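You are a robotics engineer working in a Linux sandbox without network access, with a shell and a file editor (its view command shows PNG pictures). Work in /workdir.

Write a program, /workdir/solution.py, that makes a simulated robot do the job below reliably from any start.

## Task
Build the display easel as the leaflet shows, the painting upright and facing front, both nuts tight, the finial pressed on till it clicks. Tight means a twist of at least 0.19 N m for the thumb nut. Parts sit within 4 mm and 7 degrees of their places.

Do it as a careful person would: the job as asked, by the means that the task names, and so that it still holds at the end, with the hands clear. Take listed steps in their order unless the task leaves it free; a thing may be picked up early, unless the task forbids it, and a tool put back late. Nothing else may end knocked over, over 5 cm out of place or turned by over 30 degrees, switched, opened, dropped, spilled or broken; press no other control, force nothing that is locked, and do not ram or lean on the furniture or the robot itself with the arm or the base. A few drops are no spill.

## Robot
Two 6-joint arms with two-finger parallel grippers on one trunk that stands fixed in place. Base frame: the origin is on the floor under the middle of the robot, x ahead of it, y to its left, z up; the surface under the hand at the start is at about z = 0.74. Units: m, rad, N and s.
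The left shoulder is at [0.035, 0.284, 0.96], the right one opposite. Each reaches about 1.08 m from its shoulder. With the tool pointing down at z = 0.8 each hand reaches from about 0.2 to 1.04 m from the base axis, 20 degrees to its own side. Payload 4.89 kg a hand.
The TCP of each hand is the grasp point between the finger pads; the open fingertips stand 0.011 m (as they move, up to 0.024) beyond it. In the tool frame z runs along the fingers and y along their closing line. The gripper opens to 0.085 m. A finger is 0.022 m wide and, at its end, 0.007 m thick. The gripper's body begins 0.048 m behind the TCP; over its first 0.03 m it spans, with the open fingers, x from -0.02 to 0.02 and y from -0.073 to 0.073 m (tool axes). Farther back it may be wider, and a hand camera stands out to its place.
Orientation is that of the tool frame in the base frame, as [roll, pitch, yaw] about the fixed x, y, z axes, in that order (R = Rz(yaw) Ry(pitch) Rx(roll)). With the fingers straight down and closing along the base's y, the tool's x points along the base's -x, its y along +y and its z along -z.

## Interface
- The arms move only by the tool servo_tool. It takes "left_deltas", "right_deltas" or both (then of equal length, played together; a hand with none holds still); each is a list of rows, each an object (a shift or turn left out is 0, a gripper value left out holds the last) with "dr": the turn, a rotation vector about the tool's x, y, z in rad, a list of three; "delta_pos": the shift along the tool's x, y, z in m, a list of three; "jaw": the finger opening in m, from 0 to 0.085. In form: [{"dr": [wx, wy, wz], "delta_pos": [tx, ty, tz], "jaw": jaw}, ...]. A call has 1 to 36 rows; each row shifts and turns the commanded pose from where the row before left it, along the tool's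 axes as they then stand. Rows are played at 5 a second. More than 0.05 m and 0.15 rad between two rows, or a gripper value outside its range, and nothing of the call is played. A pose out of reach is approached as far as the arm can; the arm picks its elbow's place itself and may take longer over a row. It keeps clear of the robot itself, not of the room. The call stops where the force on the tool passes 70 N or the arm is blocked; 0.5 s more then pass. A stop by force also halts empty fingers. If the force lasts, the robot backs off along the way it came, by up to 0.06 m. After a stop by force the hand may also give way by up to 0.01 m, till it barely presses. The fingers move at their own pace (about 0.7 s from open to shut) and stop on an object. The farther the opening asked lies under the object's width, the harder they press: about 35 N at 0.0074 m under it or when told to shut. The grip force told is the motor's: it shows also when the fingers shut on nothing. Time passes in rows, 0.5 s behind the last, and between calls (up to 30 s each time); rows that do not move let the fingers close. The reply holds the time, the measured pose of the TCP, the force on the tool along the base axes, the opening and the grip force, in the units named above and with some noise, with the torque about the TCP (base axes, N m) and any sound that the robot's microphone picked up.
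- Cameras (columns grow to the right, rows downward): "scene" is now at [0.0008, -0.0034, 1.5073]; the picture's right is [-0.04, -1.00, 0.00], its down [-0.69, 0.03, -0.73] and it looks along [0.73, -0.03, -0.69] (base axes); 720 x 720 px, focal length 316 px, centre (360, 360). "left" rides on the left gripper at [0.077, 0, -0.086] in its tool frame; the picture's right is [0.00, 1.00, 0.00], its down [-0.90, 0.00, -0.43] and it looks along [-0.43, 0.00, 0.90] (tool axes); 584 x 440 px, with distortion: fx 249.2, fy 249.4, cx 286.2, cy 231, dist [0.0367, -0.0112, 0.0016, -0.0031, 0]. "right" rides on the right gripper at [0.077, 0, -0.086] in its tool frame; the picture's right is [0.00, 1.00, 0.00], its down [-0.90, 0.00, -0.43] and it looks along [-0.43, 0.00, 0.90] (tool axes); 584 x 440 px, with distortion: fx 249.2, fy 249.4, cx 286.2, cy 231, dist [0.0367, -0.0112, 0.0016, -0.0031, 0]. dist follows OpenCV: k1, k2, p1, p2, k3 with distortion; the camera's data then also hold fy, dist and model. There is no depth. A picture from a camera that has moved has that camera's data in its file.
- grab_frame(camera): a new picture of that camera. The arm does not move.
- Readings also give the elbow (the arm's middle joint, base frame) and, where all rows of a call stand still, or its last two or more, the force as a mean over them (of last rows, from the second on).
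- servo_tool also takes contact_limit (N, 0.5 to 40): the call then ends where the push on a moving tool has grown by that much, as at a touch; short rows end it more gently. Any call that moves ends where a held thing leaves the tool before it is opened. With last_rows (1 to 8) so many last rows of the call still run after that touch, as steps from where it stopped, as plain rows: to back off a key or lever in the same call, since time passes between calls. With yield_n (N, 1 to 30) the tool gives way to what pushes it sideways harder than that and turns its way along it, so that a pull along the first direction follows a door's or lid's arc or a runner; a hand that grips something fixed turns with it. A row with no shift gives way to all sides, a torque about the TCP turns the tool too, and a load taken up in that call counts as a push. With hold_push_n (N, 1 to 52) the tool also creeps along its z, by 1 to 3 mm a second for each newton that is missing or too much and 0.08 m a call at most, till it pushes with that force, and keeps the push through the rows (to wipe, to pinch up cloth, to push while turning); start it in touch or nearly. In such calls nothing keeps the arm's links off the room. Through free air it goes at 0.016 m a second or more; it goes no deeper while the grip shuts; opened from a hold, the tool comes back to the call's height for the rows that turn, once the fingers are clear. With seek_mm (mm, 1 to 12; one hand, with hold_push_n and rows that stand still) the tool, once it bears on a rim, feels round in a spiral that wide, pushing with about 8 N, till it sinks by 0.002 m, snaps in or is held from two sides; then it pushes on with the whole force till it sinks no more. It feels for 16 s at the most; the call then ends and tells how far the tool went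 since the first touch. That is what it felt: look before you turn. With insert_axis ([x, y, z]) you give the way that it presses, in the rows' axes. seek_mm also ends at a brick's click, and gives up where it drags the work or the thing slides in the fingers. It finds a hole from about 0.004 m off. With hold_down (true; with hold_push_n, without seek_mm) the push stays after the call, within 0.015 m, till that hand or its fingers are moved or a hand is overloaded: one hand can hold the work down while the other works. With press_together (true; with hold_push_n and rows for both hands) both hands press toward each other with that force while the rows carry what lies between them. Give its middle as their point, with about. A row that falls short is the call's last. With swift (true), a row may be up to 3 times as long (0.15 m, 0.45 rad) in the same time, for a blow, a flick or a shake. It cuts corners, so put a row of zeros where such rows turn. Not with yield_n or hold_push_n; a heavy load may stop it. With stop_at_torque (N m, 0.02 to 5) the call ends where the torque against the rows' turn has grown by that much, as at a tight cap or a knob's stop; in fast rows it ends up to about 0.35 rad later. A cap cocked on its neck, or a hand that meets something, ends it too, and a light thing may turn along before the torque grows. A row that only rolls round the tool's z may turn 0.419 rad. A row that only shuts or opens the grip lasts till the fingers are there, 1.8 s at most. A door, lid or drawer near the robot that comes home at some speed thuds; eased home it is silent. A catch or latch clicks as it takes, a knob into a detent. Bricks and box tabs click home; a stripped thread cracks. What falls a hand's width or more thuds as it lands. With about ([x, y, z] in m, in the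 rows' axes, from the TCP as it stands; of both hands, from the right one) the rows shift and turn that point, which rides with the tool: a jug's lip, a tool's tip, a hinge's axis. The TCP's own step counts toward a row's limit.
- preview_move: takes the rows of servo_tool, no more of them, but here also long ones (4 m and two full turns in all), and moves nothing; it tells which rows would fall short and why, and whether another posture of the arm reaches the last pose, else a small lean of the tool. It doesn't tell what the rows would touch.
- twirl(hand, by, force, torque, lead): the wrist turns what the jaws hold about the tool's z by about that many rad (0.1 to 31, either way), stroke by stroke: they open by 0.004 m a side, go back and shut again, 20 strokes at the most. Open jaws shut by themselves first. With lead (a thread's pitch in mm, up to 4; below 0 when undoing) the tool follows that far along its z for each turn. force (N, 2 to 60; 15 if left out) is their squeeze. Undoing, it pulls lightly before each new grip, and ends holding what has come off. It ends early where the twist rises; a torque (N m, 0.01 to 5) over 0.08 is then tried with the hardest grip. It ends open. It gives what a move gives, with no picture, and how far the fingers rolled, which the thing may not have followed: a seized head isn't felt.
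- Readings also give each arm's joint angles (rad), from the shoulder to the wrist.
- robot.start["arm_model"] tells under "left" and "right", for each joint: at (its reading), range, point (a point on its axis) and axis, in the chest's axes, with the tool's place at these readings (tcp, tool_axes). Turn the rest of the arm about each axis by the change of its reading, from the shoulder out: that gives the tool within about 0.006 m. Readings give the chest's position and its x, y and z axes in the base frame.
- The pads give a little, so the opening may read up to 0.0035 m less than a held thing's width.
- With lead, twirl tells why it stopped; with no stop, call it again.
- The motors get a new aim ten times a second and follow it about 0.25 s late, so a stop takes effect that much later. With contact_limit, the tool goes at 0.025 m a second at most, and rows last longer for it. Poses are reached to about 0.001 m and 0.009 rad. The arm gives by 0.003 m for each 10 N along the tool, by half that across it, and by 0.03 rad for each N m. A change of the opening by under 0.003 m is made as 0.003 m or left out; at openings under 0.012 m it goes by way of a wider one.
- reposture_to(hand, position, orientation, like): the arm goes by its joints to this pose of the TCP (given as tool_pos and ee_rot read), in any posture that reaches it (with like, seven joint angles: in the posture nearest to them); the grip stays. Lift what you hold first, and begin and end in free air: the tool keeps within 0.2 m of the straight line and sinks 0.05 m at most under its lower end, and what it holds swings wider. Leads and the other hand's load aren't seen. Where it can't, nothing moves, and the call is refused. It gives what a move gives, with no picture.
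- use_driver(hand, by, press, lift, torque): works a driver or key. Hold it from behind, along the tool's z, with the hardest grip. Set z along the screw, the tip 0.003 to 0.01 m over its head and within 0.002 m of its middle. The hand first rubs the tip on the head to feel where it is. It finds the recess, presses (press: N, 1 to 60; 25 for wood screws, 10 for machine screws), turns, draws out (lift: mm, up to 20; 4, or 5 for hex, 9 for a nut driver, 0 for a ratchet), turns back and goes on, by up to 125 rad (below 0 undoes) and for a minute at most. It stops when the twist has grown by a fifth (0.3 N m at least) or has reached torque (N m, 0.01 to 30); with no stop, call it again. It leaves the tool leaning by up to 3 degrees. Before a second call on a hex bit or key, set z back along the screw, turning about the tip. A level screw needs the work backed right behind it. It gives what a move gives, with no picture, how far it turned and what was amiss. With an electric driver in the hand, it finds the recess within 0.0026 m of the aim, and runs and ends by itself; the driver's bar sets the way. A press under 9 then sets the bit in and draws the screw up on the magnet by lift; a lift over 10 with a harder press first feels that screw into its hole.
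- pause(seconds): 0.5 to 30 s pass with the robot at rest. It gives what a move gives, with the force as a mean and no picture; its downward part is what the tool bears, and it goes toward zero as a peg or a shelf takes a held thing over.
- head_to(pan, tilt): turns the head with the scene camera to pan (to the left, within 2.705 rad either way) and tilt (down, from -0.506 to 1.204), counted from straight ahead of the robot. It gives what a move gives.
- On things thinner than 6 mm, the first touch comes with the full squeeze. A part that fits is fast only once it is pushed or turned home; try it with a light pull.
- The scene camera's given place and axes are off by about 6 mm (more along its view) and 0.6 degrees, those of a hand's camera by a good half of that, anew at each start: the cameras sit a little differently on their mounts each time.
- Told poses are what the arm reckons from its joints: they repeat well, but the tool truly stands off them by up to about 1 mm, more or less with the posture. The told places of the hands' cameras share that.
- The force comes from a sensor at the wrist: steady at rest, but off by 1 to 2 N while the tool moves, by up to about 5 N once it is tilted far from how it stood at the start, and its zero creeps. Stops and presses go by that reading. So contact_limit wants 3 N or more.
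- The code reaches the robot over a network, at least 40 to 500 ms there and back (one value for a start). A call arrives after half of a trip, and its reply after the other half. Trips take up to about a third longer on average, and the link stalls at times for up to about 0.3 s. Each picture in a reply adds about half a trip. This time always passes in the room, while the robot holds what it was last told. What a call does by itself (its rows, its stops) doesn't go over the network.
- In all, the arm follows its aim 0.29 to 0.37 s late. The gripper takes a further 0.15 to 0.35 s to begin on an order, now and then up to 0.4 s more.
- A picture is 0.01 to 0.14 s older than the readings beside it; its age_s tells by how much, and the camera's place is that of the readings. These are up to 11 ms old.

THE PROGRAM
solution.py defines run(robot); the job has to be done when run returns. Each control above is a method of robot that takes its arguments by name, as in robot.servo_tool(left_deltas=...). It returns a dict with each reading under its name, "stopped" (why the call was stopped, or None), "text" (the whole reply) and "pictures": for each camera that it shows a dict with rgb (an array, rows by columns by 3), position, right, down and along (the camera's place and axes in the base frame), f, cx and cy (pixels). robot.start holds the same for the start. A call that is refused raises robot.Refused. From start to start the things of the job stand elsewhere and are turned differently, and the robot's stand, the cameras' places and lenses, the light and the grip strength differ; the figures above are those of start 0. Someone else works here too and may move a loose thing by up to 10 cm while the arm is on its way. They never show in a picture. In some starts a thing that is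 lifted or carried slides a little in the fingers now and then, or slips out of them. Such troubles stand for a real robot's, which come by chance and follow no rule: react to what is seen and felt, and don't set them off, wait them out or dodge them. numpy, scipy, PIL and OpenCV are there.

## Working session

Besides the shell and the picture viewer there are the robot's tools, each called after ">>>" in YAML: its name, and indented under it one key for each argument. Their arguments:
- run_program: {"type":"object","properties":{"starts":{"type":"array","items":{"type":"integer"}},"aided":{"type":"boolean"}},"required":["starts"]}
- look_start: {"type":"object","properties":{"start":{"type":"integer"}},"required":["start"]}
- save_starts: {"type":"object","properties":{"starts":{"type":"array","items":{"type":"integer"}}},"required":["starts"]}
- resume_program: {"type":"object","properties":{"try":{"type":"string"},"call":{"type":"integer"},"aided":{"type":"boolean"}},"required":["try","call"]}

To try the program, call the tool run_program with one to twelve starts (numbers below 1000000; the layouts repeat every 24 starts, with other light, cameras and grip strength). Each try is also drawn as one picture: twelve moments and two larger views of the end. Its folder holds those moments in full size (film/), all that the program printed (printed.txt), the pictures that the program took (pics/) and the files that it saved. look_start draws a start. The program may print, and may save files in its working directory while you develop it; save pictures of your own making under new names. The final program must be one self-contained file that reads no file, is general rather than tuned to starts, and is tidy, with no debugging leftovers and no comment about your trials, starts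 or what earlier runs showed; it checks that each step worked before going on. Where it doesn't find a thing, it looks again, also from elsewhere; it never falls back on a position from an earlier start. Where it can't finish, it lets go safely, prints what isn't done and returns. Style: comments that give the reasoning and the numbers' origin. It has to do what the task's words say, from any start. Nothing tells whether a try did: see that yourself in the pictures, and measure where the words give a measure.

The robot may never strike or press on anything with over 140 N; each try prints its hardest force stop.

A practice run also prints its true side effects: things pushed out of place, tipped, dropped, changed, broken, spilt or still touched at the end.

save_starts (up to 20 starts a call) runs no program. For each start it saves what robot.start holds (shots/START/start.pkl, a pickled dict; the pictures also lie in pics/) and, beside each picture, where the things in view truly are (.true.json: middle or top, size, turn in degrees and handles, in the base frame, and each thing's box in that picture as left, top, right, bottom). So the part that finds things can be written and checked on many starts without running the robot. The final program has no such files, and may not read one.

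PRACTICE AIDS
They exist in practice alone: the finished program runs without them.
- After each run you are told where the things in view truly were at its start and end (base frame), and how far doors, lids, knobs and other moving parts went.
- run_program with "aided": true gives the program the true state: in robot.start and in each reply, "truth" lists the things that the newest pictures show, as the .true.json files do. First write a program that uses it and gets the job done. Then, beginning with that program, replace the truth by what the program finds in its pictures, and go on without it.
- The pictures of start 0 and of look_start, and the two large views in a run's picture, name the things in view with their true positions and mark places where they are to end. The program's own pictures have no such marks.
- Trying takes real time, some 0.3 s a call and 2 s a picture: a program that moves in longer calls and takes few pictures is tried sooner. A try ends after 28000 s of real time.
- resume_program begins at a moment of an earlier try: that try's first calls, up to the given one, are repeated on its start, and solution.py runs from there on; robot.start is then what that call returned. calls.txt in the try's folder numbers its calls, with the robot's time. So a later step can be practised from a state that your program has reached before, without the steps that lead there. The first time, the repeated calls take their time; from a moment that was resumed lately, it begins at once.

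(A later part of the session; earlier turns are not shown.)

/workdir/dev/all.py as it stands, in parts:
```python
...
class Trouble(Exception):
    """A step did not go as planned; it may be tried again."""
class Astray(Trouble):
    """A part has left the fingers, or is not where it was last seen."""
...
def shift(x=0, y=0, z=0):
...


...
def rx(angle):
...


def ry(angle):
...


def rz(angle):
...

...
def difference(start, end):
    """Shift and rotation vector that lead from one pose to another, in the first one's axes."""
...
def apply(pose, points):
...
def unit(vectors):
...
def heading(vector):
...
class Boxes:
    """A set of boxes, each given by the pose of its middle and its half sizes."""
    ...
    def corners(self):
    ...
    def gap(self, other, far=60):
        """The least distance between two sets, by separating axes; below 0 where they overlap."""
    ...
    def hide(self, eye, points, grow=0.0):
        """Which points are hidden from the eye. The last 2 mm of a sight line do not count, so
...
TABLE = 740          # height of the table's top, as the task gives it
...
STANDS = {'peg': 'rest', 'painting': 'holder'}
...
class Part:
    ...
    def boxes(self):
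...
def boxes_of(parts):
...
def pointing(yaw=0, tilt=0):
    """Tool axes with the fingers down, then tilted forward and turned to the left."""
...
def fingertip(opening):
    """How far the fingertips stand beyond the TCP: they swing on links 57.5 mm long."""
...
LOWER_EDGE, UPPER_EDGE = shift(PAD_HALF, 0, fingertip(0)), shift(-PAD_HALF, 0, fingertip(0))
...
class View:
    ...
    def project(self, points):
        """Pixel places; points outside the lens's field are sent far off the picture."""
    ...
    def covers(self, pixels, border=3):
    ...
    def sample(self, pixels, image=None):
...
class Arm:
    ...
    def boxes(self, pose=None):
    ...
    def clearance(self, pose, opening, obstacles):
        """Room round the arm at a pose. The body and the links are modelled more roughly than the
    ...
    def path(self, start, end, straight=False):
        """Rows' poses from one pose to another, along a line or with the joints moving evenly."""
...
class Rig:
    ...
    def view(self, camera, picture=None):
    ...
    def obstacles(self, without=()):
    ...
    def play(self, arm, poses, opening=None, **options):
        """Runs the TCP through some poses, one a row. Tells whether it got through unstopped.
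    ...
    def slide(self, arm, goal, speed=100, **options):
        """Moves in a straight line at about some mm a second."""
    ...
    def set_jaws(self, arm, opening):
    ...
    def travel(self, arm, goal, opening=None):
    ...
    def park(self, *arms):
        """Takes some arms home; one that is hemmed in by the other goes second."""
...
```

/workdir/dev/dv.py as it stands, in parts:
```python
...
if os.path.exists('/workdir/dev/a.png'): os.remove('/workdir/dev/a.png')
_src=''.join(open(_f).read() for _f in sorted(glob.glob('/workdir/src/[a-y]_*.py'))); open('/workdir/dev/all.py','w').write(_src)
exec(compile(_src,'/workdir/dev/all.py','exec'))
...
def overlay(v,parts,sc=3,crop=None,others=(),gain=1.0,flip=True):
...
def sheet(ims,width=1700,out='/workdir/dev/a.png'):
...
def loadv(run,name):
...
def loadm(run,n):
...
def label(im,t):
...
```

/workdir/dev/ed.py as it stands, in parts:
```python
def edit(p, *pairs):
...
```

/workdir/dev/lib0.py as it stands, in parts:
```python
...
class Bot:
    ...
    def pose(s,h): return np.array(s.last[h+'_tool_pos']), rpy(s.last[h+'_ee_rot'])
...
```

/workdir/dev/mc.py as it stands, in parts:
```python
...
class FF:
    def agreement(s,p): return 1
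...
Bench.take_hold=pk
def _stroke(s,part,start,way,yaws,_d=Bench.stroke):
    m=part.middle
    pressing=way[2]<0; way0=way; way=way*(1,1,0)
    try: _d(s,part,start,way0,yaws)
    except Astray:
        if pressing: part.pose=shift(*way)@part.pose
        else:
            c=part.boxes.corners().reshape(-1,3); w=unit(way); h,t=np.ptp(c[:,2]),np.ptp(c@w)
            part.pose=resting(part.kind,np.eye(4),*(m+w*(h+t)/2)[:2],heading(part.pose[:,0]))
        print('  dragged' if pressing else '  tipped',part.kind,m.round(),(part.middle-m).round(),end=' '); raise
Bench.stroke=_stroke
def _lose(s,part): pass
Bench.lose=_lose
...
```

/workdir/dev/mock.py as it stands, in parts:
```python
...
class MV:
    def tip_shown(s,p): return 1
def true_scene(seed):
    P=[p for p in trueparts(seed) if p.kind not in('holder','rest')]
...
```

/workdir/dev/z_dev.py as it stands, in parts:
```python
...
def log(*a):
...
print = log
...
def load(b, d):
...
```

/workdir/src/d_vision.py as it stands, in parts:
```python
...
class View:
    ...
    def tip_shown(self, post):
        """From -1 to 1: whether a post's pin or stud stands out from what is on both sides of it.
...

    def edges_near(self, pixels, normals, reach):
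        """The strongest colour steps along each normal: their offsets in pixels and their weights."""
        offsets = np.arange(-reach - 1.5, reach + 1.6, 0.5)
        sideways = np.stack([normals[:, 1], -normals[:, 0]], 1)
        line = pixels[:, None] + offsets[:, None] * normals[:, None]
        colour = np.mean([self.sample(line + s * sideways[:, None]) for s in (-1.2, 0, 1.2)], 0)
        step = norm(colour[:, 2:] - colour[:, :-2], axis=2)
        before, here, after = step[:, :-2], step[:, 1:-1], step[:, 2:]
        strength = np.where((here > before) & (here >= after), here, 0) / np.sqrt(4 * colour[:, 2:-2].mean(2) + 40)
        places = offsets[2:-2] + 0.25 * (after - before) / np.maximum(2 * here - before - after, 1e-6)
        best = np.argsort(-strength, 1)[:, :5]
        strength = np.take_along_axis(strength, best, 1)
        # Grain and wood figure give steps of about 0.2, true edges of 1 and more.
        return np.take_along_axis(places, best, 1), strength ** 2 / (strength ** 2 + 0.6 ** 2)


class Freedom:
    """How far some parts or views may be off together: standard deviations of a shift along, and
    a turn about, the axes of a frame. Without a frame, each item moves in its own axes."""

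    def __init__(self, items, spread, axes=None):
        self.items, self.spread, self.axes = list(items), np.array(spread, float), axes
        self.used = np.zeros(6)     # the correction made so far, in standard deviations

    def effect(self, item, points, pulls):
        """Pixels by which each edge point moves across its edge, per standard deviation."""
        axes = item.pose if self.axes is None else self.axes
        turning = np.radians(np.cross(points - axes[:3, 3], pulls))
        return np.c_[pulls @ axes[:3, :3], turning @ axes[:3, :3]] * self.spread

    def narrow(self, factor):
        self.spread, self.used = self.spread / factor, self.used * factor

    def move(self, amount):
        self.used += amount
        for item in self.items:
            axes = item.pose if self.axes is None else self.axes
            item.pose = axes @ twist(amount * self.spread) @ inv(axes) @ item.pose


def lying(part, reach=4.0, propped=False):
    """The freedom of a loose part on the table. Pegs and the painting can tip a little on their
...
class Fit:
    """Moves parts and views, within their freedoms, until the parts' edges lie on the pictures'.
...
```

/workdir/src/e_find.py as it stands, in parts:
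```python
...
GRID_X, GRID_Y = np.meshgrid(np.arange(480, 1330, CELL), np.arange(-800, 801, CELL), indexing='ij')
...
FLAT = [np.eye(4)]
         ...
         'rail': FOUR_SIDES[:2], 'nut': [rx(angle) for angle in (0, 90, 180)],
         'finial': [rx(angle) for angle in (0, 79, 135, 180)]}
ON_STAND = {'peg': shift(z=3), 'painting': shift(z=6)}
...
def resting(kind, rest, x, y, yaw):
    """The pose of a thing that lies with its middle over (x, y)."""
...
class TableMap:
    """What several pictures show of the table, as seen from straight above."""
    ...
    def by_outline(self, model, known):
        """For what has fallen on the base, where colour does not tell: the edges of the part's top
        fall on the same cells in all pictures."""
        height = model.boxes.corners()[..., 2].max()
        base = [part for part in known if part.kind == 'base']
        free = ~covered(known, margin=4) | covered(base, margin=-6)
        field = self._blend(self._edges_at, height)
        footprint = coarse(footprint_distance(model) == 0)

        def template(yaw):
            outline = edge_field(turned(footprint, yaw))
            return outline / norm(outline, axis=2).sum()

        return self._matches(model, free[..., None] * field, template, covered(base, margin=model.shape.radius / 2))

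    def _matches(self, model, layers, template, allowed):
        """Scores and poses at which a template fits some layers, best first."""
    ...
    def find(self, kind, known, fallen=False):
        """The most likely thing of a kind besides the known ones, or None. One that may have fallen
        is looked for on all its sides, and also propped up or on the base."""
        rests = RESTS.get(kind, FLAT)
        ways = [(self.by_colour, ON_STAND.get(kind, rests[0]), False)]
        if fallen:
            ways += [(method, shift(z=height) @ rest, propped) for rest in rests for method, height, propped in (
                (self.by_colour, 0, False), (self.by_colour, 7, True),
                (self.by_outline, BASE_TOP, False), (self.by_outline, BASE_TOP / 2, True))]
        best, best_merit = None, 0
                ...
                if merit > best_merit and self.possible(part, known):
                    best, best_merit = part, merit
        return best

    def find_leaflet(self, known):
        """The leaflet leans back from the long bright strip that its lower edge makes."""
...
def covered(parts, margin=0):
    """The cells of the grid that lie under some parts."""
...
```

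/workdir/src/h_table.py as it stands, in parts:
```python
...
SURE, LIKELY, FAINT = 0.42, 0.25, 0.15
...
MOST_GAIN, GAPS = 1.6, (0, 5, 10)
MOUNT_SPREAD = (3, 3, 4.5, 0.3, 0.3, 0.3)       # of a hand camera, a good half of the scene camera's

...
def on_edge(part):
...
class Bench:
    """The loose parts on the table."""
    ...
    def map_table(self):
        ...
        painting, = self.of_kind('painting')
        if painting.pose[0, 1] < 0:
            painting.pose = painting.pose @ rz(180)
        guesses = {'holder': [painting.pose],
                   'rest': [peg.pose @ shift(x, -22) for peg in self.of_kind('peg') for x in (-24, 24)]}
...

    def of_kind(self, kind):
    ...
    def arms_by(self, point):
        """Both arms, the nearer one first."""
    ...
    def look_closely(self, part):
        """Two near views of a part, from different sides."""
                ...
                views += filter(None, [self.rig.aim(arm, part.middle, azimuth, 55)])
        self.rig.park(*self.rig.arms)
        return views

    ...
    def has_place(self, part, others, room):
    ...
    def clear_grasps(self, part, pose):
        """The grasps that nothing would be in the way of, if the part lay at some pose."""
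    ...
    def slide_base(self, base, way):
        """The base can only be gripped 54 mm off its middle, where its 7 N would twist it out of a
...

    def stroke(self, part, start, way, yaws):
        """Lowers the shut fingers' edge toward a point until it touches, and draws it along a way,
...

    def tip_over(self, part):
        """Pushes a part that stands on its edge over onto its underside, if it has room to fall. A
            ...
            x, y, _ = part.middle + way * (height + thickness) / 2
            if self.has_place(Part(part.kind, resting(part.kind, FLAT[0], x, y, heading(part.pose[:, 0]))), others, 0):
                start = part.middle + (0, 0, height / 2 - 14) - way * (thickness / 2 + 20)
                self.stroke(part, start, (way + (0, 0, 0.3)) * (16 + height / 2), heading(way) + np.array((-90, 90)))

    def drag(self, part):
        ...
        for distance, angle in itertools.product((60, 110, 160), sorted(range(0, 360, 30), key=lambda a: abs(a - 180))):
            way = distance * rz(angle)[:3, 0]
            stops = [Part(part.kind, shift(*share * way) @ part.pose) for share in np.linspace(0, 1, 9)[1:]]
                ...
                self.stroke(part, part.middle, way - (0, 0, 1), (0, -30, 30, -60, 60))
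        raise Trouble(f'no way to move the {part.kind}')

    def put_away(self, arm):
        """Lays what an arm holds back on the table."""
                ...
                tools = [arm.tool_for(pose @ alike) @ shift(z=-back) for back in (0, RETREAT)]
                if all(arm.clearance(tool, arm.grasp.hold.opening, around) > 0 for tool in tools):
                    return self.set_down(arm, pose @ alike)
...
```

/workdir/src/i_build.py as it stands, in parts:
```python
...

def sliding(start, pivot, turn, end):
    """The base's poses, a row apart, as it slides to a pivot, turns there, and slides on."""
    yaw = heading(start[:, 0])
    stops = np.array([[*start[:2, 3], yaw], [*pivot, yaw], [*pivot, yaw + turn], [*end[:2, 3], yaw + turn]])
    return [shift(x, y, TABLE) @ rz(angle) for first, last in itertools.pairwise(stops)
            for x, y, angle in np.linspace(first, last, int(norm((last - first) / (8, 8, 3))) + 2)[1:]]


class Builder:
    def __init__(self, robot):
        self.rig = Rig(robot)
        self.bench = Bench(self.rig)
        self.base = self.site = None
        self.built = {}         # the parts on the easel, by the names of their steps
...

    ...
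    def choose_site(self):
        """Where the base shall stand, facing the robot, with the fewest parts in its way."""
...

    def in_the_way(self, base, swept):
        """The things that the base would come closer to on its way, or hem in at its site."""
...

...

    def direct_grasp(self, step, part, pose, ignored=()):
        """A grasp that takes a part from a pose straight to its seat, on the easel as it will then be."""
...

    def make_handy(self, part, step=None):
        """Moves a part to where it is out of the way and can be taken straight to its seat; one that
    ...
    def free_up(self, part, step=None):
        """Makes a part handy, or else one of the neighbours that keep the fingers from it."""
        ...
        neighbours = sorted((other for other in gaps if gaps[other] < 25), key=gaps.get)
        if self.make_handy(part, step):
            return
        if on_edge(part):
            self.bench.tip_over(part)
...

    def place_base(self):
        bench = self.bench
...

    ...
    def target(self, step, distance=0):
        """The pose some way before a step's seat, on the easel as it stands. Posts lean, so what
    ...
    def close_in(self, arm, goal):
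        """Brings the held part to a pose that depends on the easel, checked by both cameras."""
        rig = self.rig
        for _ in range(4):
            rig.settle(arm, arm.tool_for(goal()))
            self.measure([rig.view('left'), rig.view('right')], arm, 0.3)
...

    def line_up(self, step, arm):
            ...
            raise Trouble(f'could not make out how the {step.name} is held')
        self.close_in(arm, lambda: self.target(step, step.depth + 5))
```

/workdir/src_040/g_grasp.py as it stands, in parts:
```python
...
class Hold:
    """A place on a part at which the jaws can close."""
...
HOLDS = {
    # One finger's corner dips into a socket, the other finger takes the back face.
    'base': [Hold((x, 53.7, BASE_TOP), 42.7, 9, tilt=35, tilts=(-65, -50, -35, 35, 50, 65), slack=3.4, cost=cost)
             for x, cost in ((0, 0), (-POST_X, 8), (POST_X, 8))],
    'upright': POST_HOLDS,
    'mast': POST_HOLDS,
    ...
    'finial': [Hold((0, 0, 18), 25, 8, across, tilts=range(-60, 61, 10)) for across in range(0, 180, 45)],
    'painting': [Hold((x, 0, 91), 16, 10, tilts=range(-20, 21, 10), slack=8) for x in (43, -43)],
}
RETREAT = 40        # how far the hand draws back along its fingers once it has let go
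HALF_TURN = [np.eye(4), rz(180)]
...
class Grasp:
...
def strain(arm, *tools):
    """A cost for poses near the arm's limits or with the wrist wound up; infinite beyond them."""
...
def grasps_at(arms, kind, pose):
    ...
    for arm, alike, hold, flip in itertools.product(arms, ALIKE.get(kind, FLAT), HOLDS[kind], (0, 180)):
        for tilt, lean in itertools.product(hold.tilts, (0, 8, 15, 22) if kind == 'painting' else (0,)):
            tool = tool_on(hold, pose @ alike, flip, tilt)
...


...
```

>>> run_program:
  starts: [3,12]
  aided: true

```text
start 3: the program ran to its end; ended at 348 s after 102 calls; force stops 0; side effects: none; picture: runs/041_start3/film.png
truly, at the start (base frame, m): easel base middle [0.888, -0.032, 0.756], turned -120.0 degrees; easel upright middle [0.886, 0.146, 0.747], turned -93.0 degrees; easel upright middle [0.913, 0.204, 0.747], turned -97.0 degrees; easel mast middle [0.919, 0.268, 0.747], turned -85.0 degrees; ledge peg middle [0.901, -0.306, 0.751], turned -80.0 degrees; ledge peg middle [0.91, -0.353, 0.751], turned -80.0 degrees; easel ledge middle [0.711, -0.317, 0.751], turned -86.0 degrees; lighthouse painting middle [1.003, -0.29, 0.797], turned -83.0 degrees; canvas clamp middle [0.881, -0.505, 0.752], turned 60.0 degrees; easel top rail middle [0.816, -0.302, 0.746], turned -81.0 degrees; thumb nut middle [0.8, 0.322, 0.747], turned 3.0 degrees; thumb nut middle [0.835, 0.369, 0.747], turned 122.0 degrees; mast finial middle [0.971, 0.395, 0.754], turned 70.0 degrees
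truly, at the end (base frame, m): easel base middle [0.888, -0.032, 0.756], turned -120.0 degrees; easel upright middle [0.886, 0.146, 0.747], turned -93.0 degrees; easel upright middle [0.913, 0.204, 0.747], turned -97.0 degrees; easel mast middle [0.919, 0.268, 0.747], turned -85.0 degrees; ledge peg middle [0.901, -0.306, 0.751], turned -80.0 degrees; ledge peg middle [0.91, -0.353, 0.751], turned -80.0 degrees; easel ledge middle [0.711, -0.317, 0.751], turned -86.0 degrees; lighthouse painting middle [0.808, -0.447, 0.748], turned -109.0 degrees; canvas clamp middle [0.881, -0.505, 0.752], turned 60.0 degrees; easel top rail middle [0.7, -0.025, 0.746], turned 90.0 degrees; thumb nut middle [0.8, 0.322, 0.747], turned 3.0 degrees; thumb nut middle [0.835, 0.369, 0.747], turned 122.0 degrees; mast finial middle [0.971, 0.395, 0.754], turned 70.0 degrees; peg rest middle [0.901, -0.331, 0.745], turned -80.0 degrees
[18] survey []
[18] == done survey call 18 t=43
[18] == done map_table call 18 t=43
[18] pick rail right 1 [ 817. -303.  746.] z [-0.1  0.4 -0.9]  t=43
[26]  held 30.0 22.4 N
[34] left holds 12.0
[41] rail stands at [715. -25. 755.]
[41] == done stand_rail call 41 t=141
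[54] rail [717.1 -25.5 755. ] [ 1. -0.  0.] e[1,-1,0]
[58] Trouble: the rail is not where it should be
[72] rail [700.4 -25.6 746. ] [0. 0. 1.] e[0,-1,0]
[72] == done test_rail call 72 t=278
[72] pick painting right 0 [1005. -291.  797.] z [ 0.1  0.  -1. ] lean 8 t=278
[82]  held 12.0 22.9 N
[88] painting laid [ 805.1 -445.1  748. ] -110 1
[88] == done lay_painting call 88 t=318
[101] [{'name': 'lighthouse painting', 'centre': [0.808, -0.447, 0.748], 'size': [0.152, 0.102, 0.017], 'yaw': -109.0, 'tilt': 0, 'foot_top_z': [0.74, 0.757]}]
[101] == done see_painting call 101 t=348
[102] FINAL 
[102] end t=348 cpu=138

start 12: the program ran to its end; ended at 149 s after 49 calls; force stops 0; side effects: none; picture: runs/041_start12/film.png
truly, at the start (base frame, m): easel base middle [0.822, 0.03, 0.756], turned -2.0 degrees; easel upright middle [0.901, 0.195, 0.747], turned -93.0 degrees; easel upright middle [0.81, 0.257, 0.747], turned -90.0 degrees; easel mast middle [0.815, 0.306, 0.747], turned -92.0 degrees; ledge peg middle [0.893, -0.306, 0.751], turned -97.0 degrees; ledge peg middle [0.887, -0.354, 0.751], turned -97.0 degrees; easel ledge middle [0.717, -0.37, 0.751], turned 0.0 degrees; lighthouse painting middle [0.995, -0.278, 0.797], turned -73.0 degrees; canvas clamp middle [0.757, -0.138, 0.752], turned 129.0 degrees; easel top rail middle [0.94, -0.163, 0.746], turned 3.0 degrees; thumb nut middle [0.829, 0.453, 0.747], turned -96.0 degrees; thumb nut middle [0.758, 0.356, 0.747], turned -121.0 degrees; mast finial middle [1.003, 0.281, 0.754], turned -119.0 degrees; peg rest middle [0.886, -0.33, 0.745], turned -97.0 degrees; canvas holder middle [0.995, -0.278, 0.752], turned -73.0 degrees
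truly, at the end (base frame, m): easel base middle [0.822, 0.03, 0.756], turned -2.0 degrees; easel upright middle [0.901, 0.195, 0.747], turned -93.0 degrees; easel upright middle [0.81, 0.257, 0.747], turned -90.0 degrees; easel mast middle [0.815, 0.306, 0.747], turned -92.0 degrees; ledge peg middle [0.893, -0.306, 0.751], turned -97.0 degrees; ledge peg middle [0.887, -0.354, 0.751], turned -97.0 degrees; easel ledge middle [0.717, -0.37, 0.751], turned 0.0 degrees; lighthouse painting middle [0.758, -0.245, 0.748], turned 150.0 degrees; canvas clamp middle [0.757, -0.138, 0.752], turned 129.0 degrees; easel top rail middle [0.94, -0.163, 0.746], turned 3.0 degrees; thumb nut middle [0.829, 0.453, 0.747], turned -96.0 degrees; thumb nut middle [0.758, 0.356, 0.747], turned -121.0 degrees; mast finial middle [1.003, 0.281, 0.754], turned -119.0 degrees; peg rest middle [0.886, -0.33, 0.745], turned -97.0 degrees
[18] survey []
[18] == done survey call 18 t=45
[18] == done map_table call 18 t=45
[18] pick painting right 1 [ 994. -278.  797.] z [ 0.1  0.  -1. ] lean 8 t=45
[28]  held 11.5 30.6 N
[35] painting laid [ 754.3 -249.2  748. ] 150 -1
[35] == done lay_painting call 35 t=115
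[48] [{'name': 'lighthouse painting', 'centre': [0.758, -0.245, 0.748], 'size': [0.152, 0.102, 0.017], 'yaw': 150.0, 'tilt': 180, 'foot_top_z': [0.74, 0.757]}]
[48] == done see_painting call 48 t=149
[49] FINAL 
[49] end t=149 cpu=44
```

```bash
cd /workdir/dev; export OMP_NUM_THREADS=1 OPENBLAS_NUM_THREADS=1; ls ../runs/041_start3/v*.pkl ../runs/041_start12/v*.pkl | xargs -n1 basename | tr '\n' ' '; cat > t7.py <<'E'
from dv import *
ims=[]
for run in('041_start3','041_start12'):
    fs=sorted(os.path.basename(f)[:-4] for f in glob.glob(f'/workdir/runs/{run}/v*.pkl'))[-6:]
    for f in fs:
        v=loadv(run,f); im=overlay(v,[],1,gain=1.1)
        if v.camera=='scene': im=im[140:580,70:654]
        ims.append(label(np.ascontiguousarray(im),f))
sheet(ims,1780)
E
python t7.py
```

```text
v000l.pkl v000r.pkl v000s.pkl v002l.pkl v004l.pkl v006l.pkl v008l.pkl v011r.pkl v013r.pkl v015r.pkl v017r.pkl v020r.pkl v022r.pkl v025r.pkl v037r.pkl v039r.pkl v041r.pkl v043s.pkl v045r.pkl v047r.pkl v000l.pkl v000r.pkl v000s.pkl v002l.pkl v004l.pkl v006l.pkl v008l.pkl v011r.pkl v013r.pkl v015r.pkl v017r.pkl v020r.pkl v022r.pkl v025r.pkl v043r.pkl v045r.pkl v047r.pkl v049s.pkl v051r.pkl v053r.pkl v061r.pkl v063r.pkl v065r.pkl v067s.pkl v069r.pkl v071r.pkl v074r.pkl v076r.pkl v079r.pkl v090r.pkl v092r.pkl v094r.pkl v096s.pkl v098r.pkl v100r.pkl 
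```

View /workdir/dev/a.png

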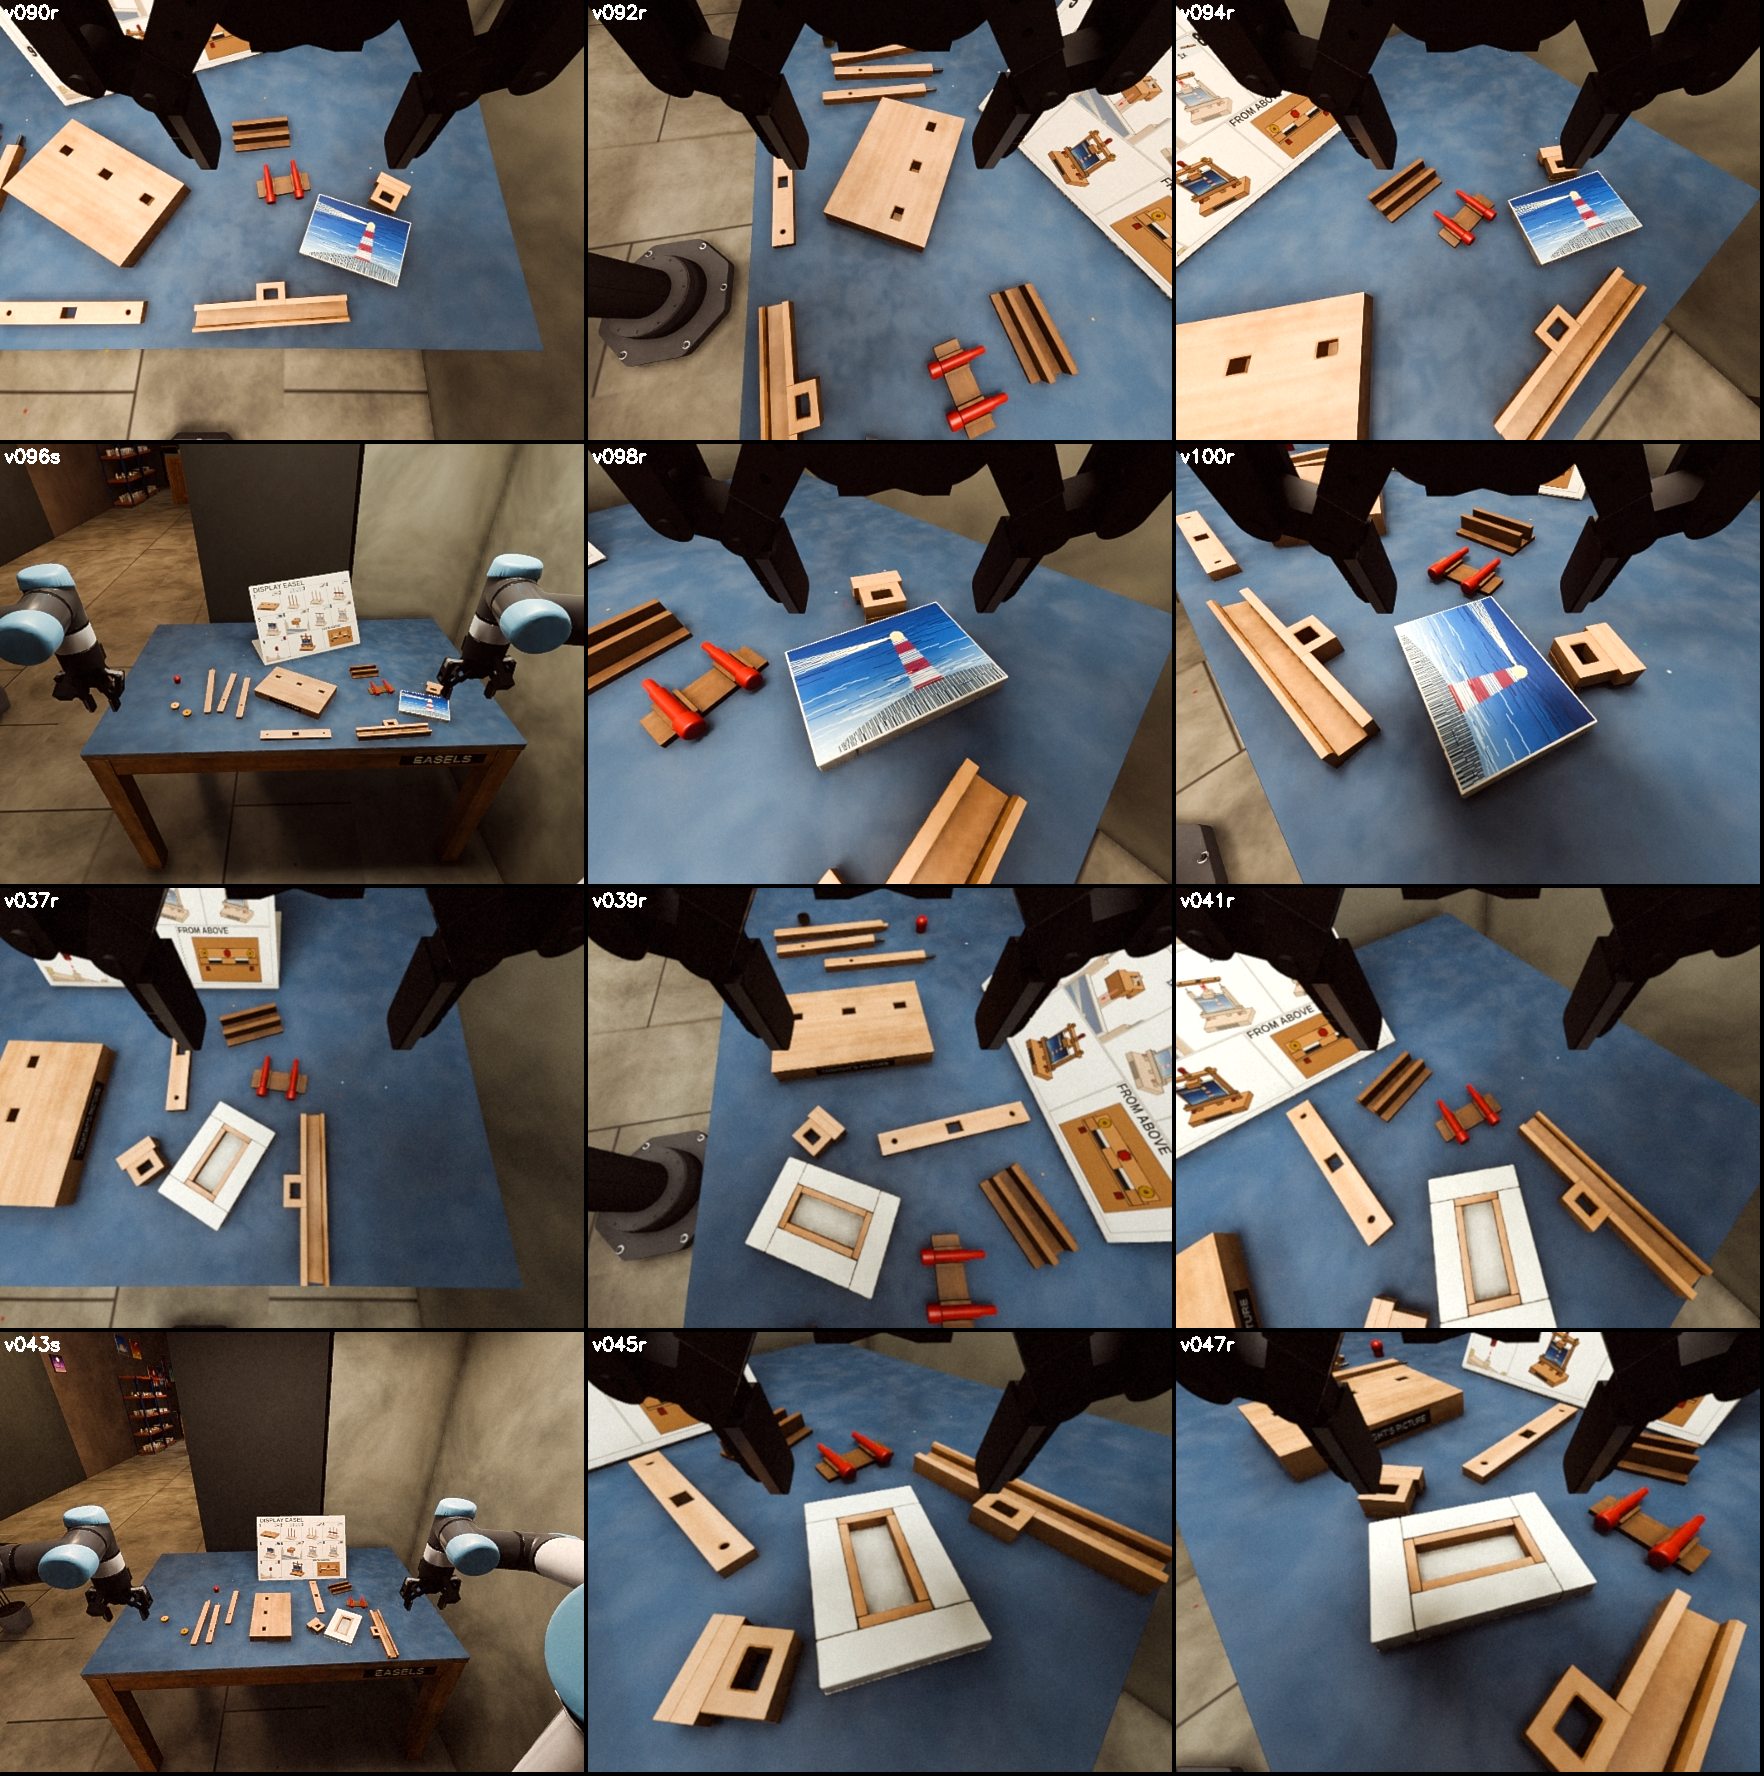

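```bash
cd /workdir/dev; export OMP_NUM_THREADS=1 OPENBLAS_NUM_THREADS=1; cat > t8.py <<'E'
from dv import *
def rows(v,p,T,zs=(10,22,30,50,71,79,91)):
    eye=apply(inv(p.pose),v.eye); side=np.sign(eye[1])
    P=apply(p.pose,[[(x,8*side,z) for x in np.linspace(-65,65,14)] for z in zs]); px=v.project(P)
    seen=v.covers(px)&~(v.robot_boxes+boxes_of(t for t in T if t is not p)).hide(v.eye,P.reshape(-1,3),1.5).reshape(len(zs),-1)
    r,g,b=np.moveaxis(np.log(v.sample(px)+10),-1,0)
    return side,abs(unit(eye-p.shape.middle)[1]),norm(eye),np.array([np.median((b-r)[i][seen[i]]) if seen[i].sum()>4 else np.nan for i in range(len(zs))])
A={'survey':[],'line':[],'back':[]}
for run in sorted(glob.glob('/workdir/runs/02[346]_*')+glob.glob('/workdir/runs/030_*')):
    run=os.path.basename(run)
    if not os.path.exists(f'/workdir/runs/{run}/s_survey.pkl'): continue
    d=pickle.load(open(f'/workdir/runs/{run}/s_survey.pkl','rb')); T=[Part(*t) for t in d['things']]; p=[t for t in T if t.kind=='painting']
    if not p: continue
    p=p[0]
    if p.pose[0,1]<0: p.pose=p.pose@rz(180)
    for f in sorted(glob.glob(f'/workdir/runs/{run}/v0[01]??.pkl')):
        v=loadv(run,os.path.basename(f)[:-4])
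        if v.things: continue
        v.pose=v.pose@d['mounts'][v.camera]; s,c,dist,R=rows(v,p,T)
        if c>0.25: A['survey' if s<0 else 'back'].append(R)
    if os.path.exists(f'/workdir/runs/{run}/s_ledge.pkl'):
        c0=pickle.load(open(f'/workdir/runs/{run}/s_ledge.pkl','rb'))['call']
        for f in sorted(glob.glob(f'/workdir/runs/{run}/m*.pkl')):
            n=int(os.path.basename(f)[1:-4])
            if c0<n<c0+40:
                V,T,H=loadm(run,n)
                if H and H.kind=='painting':
                    for v in V:
                        s,c,dist,R=rows(v,H,T)
                        if c>0.25: A['line' if s<0 else 'back'].append(R)
                    break
for k,a in A.items():
    if a: print(k,len(a)); print(np.nanpercentile(a,[0,10,50,90,100],axis=0)); a=np.array(a); print('diff',np.nanpercentile(a[:,5]-a[:,1],[0,10,50,90]),np.nanpercentile(a[:,6]-a[:,0],[0,10,50,90]))
for run,c,pose in(('041_start3',(90,94,96,98,100),shift(808,-447,748)@rz(-109)@rx(-90)),('041_start12',(37,39,43,45,47),shift(758,-245,748)@rz(150)@rx(90))):
    for n in c: print(rows(loadv(run,n),Part('painting',pose@shift(z=-50.6)),[]))
E
time python t8.py 2>&1 | grep -v Warn
```

```text
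survey 255
[[-1.3  -1.06  0.13  0.87 -0.03 -0.4  -0.18]
 [-0.94  0.15  0.48  1.03  0.29 -0.31  0.16]
 [-0.75  0.28  0.63  1.28  0.62 -0.19  0.51]
 [-0.49  0.41  0.73  1.58  1.02  0.05  0.72]
 [-0.29  0.51  0.86  1.87  1.62  1.22  1.08]]
diff [-0.72 -0.63 -0.5  -0.2 ] [0.37 0.8  1.26 1.55]
line 54
[[-0.5  -0.19  0.01  0.27  0.02 -0.92 -0.19]
 [-0.26  0.    0.21  0.47  0.25 -0.75  0.01]
 [-0.15  0.12  0.35  0.63  0.4  -0.58  0.16]
 [-0.03  0.22  0.45  0.81  0.55 -0.22  0.34]
 [ 0.07  0.3   0.53  0.93  0.68 -0.09  0.41]]
diff [-0.9  -0.84 -0.72 -0.3 ] [0.17 0.22 0.31 0.4 ]
(np.float64(-1.0), np.float64(0.959552545679725), np.float64(404.41676456787155), array([0.  , 0.08, 0.25, 0.77, 0.93, 0.01, 0.88], dtype=float32))
(np.float64(-1.0), np.float64(0.8246133896278093), np.float64(376.1744972329812), array([0.01, 0.09, 0.27, 0.86, 1.18, 0.05, 1.3 ], dtype=float32))
(np.float64(-1.0), np.float64(0.6435939686938633), np.float64(1157.6543693465057), array([0.01, 0.08, 0.18, 0.64, 0.66, 0.19, 0.61], dtype=float32))
(np.float64(-1.0), np.float64(0.8160789326290608), np.float64(190.02947913304982), array([ 0.01,  0.09,  0.26,  0.95,  1.42, -0.02,  1.42], dtype=float32))
(np.float64(-1.0), np.float64(0.8208652253334497), np.float64(201.30644481605154), array([-0.01,  0.06,  0.19,  0.62,  0.82,  0.07,  0.91], dtype=float32))
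(np.float64(1.0), np.float64(0.9558909720675942), np.float64(390.16550284346425), array([-0.04, -0.07, -0.3 , -0.05, -0.33, -0.04, -0.03], dtype=float32))
(np.float64(1.0), np.float64(0.9787793571086671), np.float64(348.5919690602763), array([-0.08, -0.08, -0.64, -0.1 , -0.54, -0.07, -0.06], dtype=float32))
(np.float64(1.0), np.float64(0.7033071041686043), np.float64(1108.968272839333), array([-0.14, -0.19, -0.32, -0.18, -0.36, -0.18, -0.14], dtype=float32))
(np.float64(1.0), np.float64(0.821174292200716), np.float64(207.7884673874092), array([-0.07, -0.08, -0.6 , -0.09, -0.54, -0.06, -0.05], dtype=float32))
(np.float64(1.0), np.float64(0.805021963914375), np.float64(174.88664844941033), array([-0.09, -0.07, -0.56, -0.07, -0.4 , -0.04, -0.03], dtype=float32))
real	0m4.581s
user	0m4.047s
sys	0m0.187s
```

```bash
cd /workdir/dev; export OMP_NUM_THREADS=1 OPENBLAS_NUM_THREADS=1; cp -r ../src ../src_041; cat > e1.py <<'E'
from ed import edit
S='/workdir/src/'
edit(S+'d_vision.py',("    def edges_near(self",'''    def face_shown(self, painting, others):
        """Above 0 where the colours bear out which way round the painting is. Its front is blue
        across the middle, and bluer in the sky than at the shore; its back is white."""
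        sight = unit(apply(inv(painting.pose), self.eye) - painting.shape.middle)
        points = apply(painting.pose, [[(x, 8 * np.sign(sight[1]), z) for x in range(-65, 66, 10)]
                                       for z in (10, 39, 50, 62, 91)])
        pixels, near = self.project(points), boxes_of(others) + self.robot_boxes
        seen = self.covers(pixels) & ~near.hide(self.eye, points.reshape(-1, 3), 1.5).reshape(5, -1)
        if seen.sum(1).min() < 4:
            return 0
        red, _, blue = np.moveaxis(np.log(self.sample(pixels) + 10), -1, 0)
        rows = np.nanmedian(np.where(seen, blue - red, np.nan), 1) - 0.15      # midway between white and dim blue
        return seen.mean() * abs(sight[1]) * (-rows[2] if sight[1] > 0 else rows @ (-0.5, -0.5, 1, 0.5, 0.5))

    def edges_near(self'''),
("class Freedom:",'''def way_round(painting, views, others):
    """The painting's edges are alike after a half turn about any of its axes. This is the one of
    those turns that its colours ask for; where they do not tell, it is taken to be the right way up."""
    others, middle = [other for other in others if other is not painting], shift(*painting.shape.middle)

    def merit(turn):
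        turned_over = Part('painting', painting.pose @ turn)
        return sum(view.face_shown(turned_over, others) for view in views) + 0.02 * turned_over.pose[2, 2]

    return max((middle @ turn @ inv(middle) for turn in (np.eye(4), rz(180), ry(180), rx(180))), key=merit)


class Freedom:'''))
edit(S+'e_find.py',("         'finial': [rx(angle) for angle in (0, 79, 135, 180)]}","         'finial': [rx(angle) for angle in (0, 79, 135, 180)], 'painting': [ry(angle) for angle in (0, 90, -90, 180)]}"),
('''        """For what has fallen on the base, where colour does not tell: the edges of the part's top
        fall on the same cells in all pictures."""''','''        """For where colour does not tell, as with wood on the base or the blue painting on the table:
        the edges of the part's top fall on the same cells in all pictures."""'''),
('''        return self._matches(model, free[..., None] * field, template, covered(base, margin=model.shape.radius / 2))''',
'''        allowed = free if model.kind == 'painting' else covered(base, margin=model.shape.radius / 2)
        return self._matches(model, free[..., None] * field, template, allowed)'''),
('''        if fallen:
''','''        if fallen and kind == 'painting':
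            ways += [(self.by_colour, rest, False) for rest in rests[:2]]
            ways += [(self.by_outline, shift(z=height) @ rx(90), height > 0) for height in (0, 7, 16)]
        elif fallen:
'''),
('''                    best, best_merit = part, merit
''','''                    best, best_merit = part, merit
        if best and kind == 'painting':
            best.pose = best.pose @ way_round(best, self.views, known)
'''))
edit(S+'g_grasp.py',('''    'painting': [Hold((x, 0, 91), 16, 10, tilts=range(-20, 21, 10), slack=8) for x in (43, -43)],''',
'''    'painting': [Hold((x, 0, 91), 16, 10, tilts=range(-20, 21, 10), slack=8) for x in (43, -43)]
                + [Hold((x, 0, z), 16, 10, tilts=range(-60, 61, 15), slack=8, cost=3, direct=False)
                   for x in (52, -52) for z in (19, 82)],                 # by a corner, to turn it round'''),
('''        for tilt, lean in itertools.product(hold.tilts, (0, 8, 15, 22) if kind == 'painting' else (0,)):''',
'''        leans = (0, 8, 15, 22) if kind == 'painting' and hold.direct and pose[2, 2] > 0.9 else (0,)
        for tilt, lean in itertools.product(hold.tilts, leans):'''))
edit(S+'h_table.py',('''        if painting.pose[0, 1] < 0:
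            painting.pose = painting.pose @ rz(180)
''',''),
(('    def stroke(self','    def tip_over'),'''    def stroke(self, part, start, moves, yaws):
        """Lowers the shut fingers' edge toward a point until it touches, and takes it through some
        shifts from there. Tells whether a hand had room to."""
        rig, around = self.rig, self.rig.obstacles([part])
        for tilt, yaw, arm in itertools.product((30, 45, 60, 15, 0), yaws, self.arms_by(part.middle)):
            tool = shift(*start) @ pointing(yaw, tilt) @ inv(LOWER_EDGE)
            if all(arm.clearance(shift(*move + (0, 0, 4)) @ tool, 0, around) > 2 for move in moves):
                rig.travel(arm, shift(z=45) @ tool, 0)
                rig.slide(arm, tool, 15, contact_limit=8)
                rig.play(arm, [shift(*move - (0, 0, 1)) @ arm.pose for move in moves], contact_limit=25)
                rig.slide(arm, shift(z=45) @ arm.pose)
                return True
        return False

'''),
('''            if self.has_place(Part(part.kind, resting(part.kind, FLAT[0], x, y, heading(part.pose[:, 0]))), others, 0):
                start = part.middle + (0, 0, height / 2 - 14) - way * (thickness / 2 + 20)
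                self.stroke(part, start, (way + (0, 0, 0.3)) * (16 + height / 2), heading(way) + np.array((-90, 90)))
''','''            fallen = Part(part.kind, resting(part.kind, FLAT[0], x, y, heading(part.pose[:, 0])))
            start = part.middle + (0, 0, height / 2 - 13) - way * (thickness / 2 + 20)
            moves = np.linspace(0, (way + (0, 0, 0.3)) * (16 + height / 2), 7)
            if self.has_place(fallen, others, 0) and self.stroke(part, start, moves, heading(way) + np.array((-90, 90))):
                raise Astray(part)
'''),
(('            way = distance * rz(angle)','        raise Trouble(f\'no way to move the {part.kind}\')'),'''            moves = np.linspace(0, distance * rz(angle)[:3, 0], distance // 10 + 1)
            stops = [Part(part.kind, shift(*move) @ part.pose) for move in moves[1:]]
            if not all(self.has_place(stop, others, room) for stop in stops):
                continue
            handy = stops[-1].boxes.gap(others) > 45 if on_edge(part) else any(self.clear_grasps(part, stops[-1].pose))
            if handy and self.stroke(part, part.middle, moves, DRAG_YAWS):
                raise Astray(part)      # it may have turned, or stayed behind
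'''),
('''    def put_away(self, arm):''','''    def near_edge(self, y):
        """The x of the table's near edge."""
        return GRID_X[self.free[:, np.abs(GRID_Y[0] - y).argmin()].argmax(), 0]

    def level_grasp(self, y):
        """An arm, and the pose at which its level fingers reach to just short of the table's edge,
        one over and one under a painting that juts out there. Or None."""
        for arm, roll in itertools.product(self.arms_by((0, y)), (90, -90)):
            tool = shift(self.near_edge(y) - 4 - fingertip(16), y, TABLE + 8) @ pointing(0, 90) @ rz(roll)
            if np.isfinite(strain(arm, tool, shift(-70) @ tool, shift(z=60) @ tool)):
                return arm, tool
        return None

    def lift_off_edge(self, painting):
        """Takes the painting by the part of it that juts out over the table's edge, and stands it up."""
        rig, hold = self.rig, HOLDS['painting'][0]
        if Fit(self.look_closely(painting), [painting], [lying(painting, 6)], rig.things).agreement(painting) < LIKELY:
            raise Astray(painting)
        arm, tool = self.level_grasp(painting.middle[1])
        rig.travel(arm, shift(-70) @ tool, hold.opening)
        if not rig.slide(arm, tool, 20, contact_limit=6):
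            rig.slide(arm, shift(-5) @ arm.pose)
        rig.set_jaws(arm, 0)
        if not -6 < arm.opening - hold.width < 1.5:
            rig.set_jaws(arm, hold.opening)
            rig.slide(arm, shift(-70) @ tool)
            raise Astray(painting)
        arm.part, arm.in_hand, arm.source = painting, inv(arm.pose) @ painting.pose, painting.pose
        arm.grasp = Grasp(arm, hold, FLAT[0], arm.in_hand, 0, 0)
        rig.slide(arm, shift(z=60) @ arm.pose, 50)
        self.put_away(arm)

    def put_away(self, arm):'''),
('''                if all(arm.clearance(tool, arm.grasp.hold.opening, around) > 0 for tool in tools):''',
'''                if all(tool[2, 2] < -0.3 and arm.clearance(tool, arm.grasp.hold.opening, around) > 0 for tool in tools):'''),
("MOUNT_SPREAD =","DRAG_YAWS = (0, -30, 30, -60, 60)\nMOUNT_SPREAD ="))
edit(S+'i_build.py',
(('def sliding(','class Builder'),'''def sliding(start, pivot, turn, end):
    """A part's poses, a row apart, as it slides to a pivot, turns there, and slides on to an end."""
    origin = start[:2, 3]
    stops = np.array([[*origin, 0], [*pivot, 0], [*pivot, turn], [*end, turn]])
    return [shift(x, y) @ rz(angle) @ shift(*-origin) @ start for first, last in itertools.pairwise(stops)
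            for x, y, angle in np.linspace(first, last, int(norm((last - first) / (8, 8, 3))) + 2)[1:]]


def swept(part, way):
    return boxes_of(Part(part.kind, pose) for pose in way[::-3])


'''),
(('    def in_the_way','    def direct_grasp'),'''    def in_the_way(self, part, way):
        """The things that a part would come closer to on a way, or hem in at its end."""
        passing, last = swept(part, way), swept(part, way[-1:])
        return [thing for thing in self.rig.things if thing is not part and (
            thing.boxes.gap(passing, 12) < min(12, thing.boxes.gap(part.boxes) - 2) or thing.boxes.gap(last) < 18)]

    def clear_way(self, part, ways):
        """Clears that one of some ways which asks for the fewest parts to be moved, and none that
        has to stay. Returns it."""
        bench = self.bench

        def cost(way):
            things = self.in_the_way(part, way)
            return sum(thing not in bench.loose or thing.kind in STANDS for thing in things), len(things), len(way)

        way = min(ways, key=cost)
        bench.reserved = swept(part, way)
        while blocking := self.in_the_way(part, way):
            if blocking[0] not in bench.loose:
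                raise Trouble(f'no way to move the {part.kind}')
            self.free_up(blocking[0])
        bench.reserved = Boxes()
        return way

'''),
('''        if self.make_handy(part, step):
            return
''','''        if part.kind == 'painting' and abs(part.pose[2, 1]) > 0.9:
            return self.stand_up(part)
        if self.make_handy(part, step):
            return
'''),
(('    def place_base','        self.rig.park(*self.rig.arms)'),'''    def stand_up(self, painting):
        """A painting that has fallen flat is too wide for the jaws. It is slid until it juts out
        26 mm over the table's near edge, which leaves its middle at least as far within."""
        bench, origin = self.bench, painting.pose[:2, 3]
        outline = 1 / np.abs(painting.pose[0, :3] / painting.shape.boxes.halves[0]).max()      # along x
        ends = [origin + (bench.near_edge(y) + outline - 26, y) - painting.middle[:2]
                for y in range(-480, 481, 40) if bench.level_grasp(y)]
        pivots = [origin + step for step in itertools.product((0, -90, -180), range(-160, 161, 80))]
        way = self.clear_way(painting, (sliding(painting.pose, pivot, 0, end) for pivot in pivots for end in ends))
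        if not bench.stroke(painting, painting.middle, [(pose - painting.pose)[:3, 3] for pose in way], DRAG_YAWS):
            raise Trouble('no way to move the painting')
        painting.pose = way[-1]
        bench.lift_off_edge(painting)

    def place_base(self):
        bench = self.bench
        base, = bench.of_kind('base')
        self.choose_site()
        turn = difference(base.pose, self.site)[5]
        turns = [turn, turn - 360 * np.sign(turn)][:1 + (abs(turn) > 150)]
        choices = itertools.product(itertools.product(range(680, 921, 30), range(-120, 121, 30)), turns)
        bench.slide_base(base, self.clear_way(base, (sliding(base.pose, *choice, self.site[:2, 3]) for choice in choices)))
'''),
('''        self.close_in(arm, lambda: self.target(step, step.depth + 5))
''','''        if step.kind == 'painting':
            turn = way_round(arm.part, views, rig.things)
            if not np.allclose(turn, np.eye(4)):
                arm.in_hand, arm.part.pose = arm.in_hand @ turn, arm.part.pose @ turn
                raise Trouble('the painting is the wrong way round')
        self.close_in(arm, lambda: self.target(step, step.depth + 5))
'''))
edit(S+'j_insert.py',("        for _ in range(4):\n            options","        for _ in range(6):\n            options"))
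edit('/workdir/dev/mc.py',(("def _stroke(","def _lose"),'''def _stroke(s,part,start,moves,yaws,_d=Bench.stroke):
    m=part.middle; pressing=moves[-1][2]<1; way=moves[-1]*(1,1,0)
    if not _d(s,part,start,moves,yaws): return False
    if pressing: part.pose=shift(*way)@part.pose
    else:
        c=part.boxes.corners().reshape(-1,3); w=unit(way); h,t=np.ptp(c[:,2]),np.ptp(c@w)
        part.pose=resting(part.kind,np.eye(4),*(m+w*(h+t)/2)[:2],heading(part.pose[:,0]))
    print('  dragged' if pressing else '  tipped',part.kind,m.round(),(part.middle-m).round(),end=' '); return True
Bench.stroke=_stroke
_le=Bench.lift_off_edge
def le(s,p): s.rig.robot.width=16; _le(s,p); print('stood',p.middle.round(),p.pose[2,:3].round(),end=' ')
Bench.lift_off_edge=le
'''))
edit('/workdir/dev/mock.py',("    def tip_shown(s,p): return 1","    def tip_shown(s,p): return 1\n    def face_shown(s,p,o): return 0"))
E
python e1.py; cat > t9.py <<'E'
from dv import *
import warnings; warnings.filterwarnings("ignore")
def merits(p,V,T):
    O=[t for t in T if t is not p]; m=shift(*p.shape.middle)
    return np.array([sum(v.face_shown(Part('painting',p.pose@m@t@inv(m)),O) for v in V) for t in (np.eye(4),rz(180),ry(180),rx(180))])
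A={'survey':[],'line':[]}
for run in sorted(glob.glob('/workdir/runs/02[346]_*')+glob.glob('/workdir/runs/030_*')):
    run=os.path.basename(run)
    if not os.path.exists(f'/workdir/runs/{run}/s_survey.pkl'): continue
    d=pickle.load(open(f'/workdir/runs/{run}/s_survey.pkl','rb')); T=[Part(*t) for t in d['things'] if t[0] not in('holder','rest')]; p=[t for t in T if t.kind=='painting']
    if not p: continue
    p=p[0]
    if p.pose[0,1]<0: p.pose=p.pose@rz(180)
    V=[loadv(run,os.path.basename(f)[:-4]) for f in sorted(glob.glob(f'/workdir/runs/{run}/v0[01]??.pkl'))]; V=[v for v in V if not v.things]
    for v in V: v.pose=v.pose@d['mounts'][v.camera]
    if V: m=merits(p,V,T); A['survey'].append((round(m[0]-m[1:].max(),2),run))
    if os.path.exists(f'/workdir/runs/{run}/s_ledge.pkl'):
        c0=pickle.load(open(f'/workdir/runs/{run}/s_ledge.pkl','rb'))['call']
        for f in sorted(glob.glob(f'/workdir/runs/{run}/m*.pkl')):
            n=int(os.path.basename(f)[1:-4])
            if c0<n<c0+60:
                V,T,H=loadm(run,n)
                if H and H.kind=='painting':
                    m=merits(H,V,T); A['line'].append((round(m[0]-m[1:].max(),2),run)); break
for k,a in A.items(): print(k,len(a),[(float(x),r) for x,r in sorted(a)[:5]])
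for run,c in(('041_start3',(90,92,94,96,98,100)),('041_start12',(37,39,41,43,45,47))):
    V=[loadv(run,n) for n in c]; T=[t for t in V[0].things if t.kind!='painting']
    for k in (4,6):
        t=time.time(); tm=TableMap(V[:k],[]); p=tm.find('painting',T,True); print(run,p.middle,heading(p.pose[:,0]).round(),p.pose[2,:3],round(tm.agreement(p,T),2),round(time.time()-t))
E
time python t9.py
```

```text
survey 32 [(1.43, '030_start46'), (1.5, '023_start1'), (1.53, '023_start8'), (1.54, '024_start1'), (1.56, '024_start11')]
line 27 [(0.08, '024_start0'), (0.11, '023_start5'), (0.12, '024_start12'), (0.12, '026_start45'), (0.18, '024_start11')]
041_start3 [ 809.41 -447.22  748.05] -109.0 [ 0.   -1.    0.03] 0.72 8
041_start3 [ 807.85 -447.32  748.08] -109.0 [-0.   -1.   -0.01] 0.66 14
041_start12 [ 756.87 -245.31  748.38] 150.0 [-0.    1.    0.01] 0.82 8
041_start12 [ 756.96 -245.26  748.62] 150.0 [ 0.    1.   -0.01] 0.71 12
real	0m48.356s
user	0m47.961s
sys	0m0.467s
```

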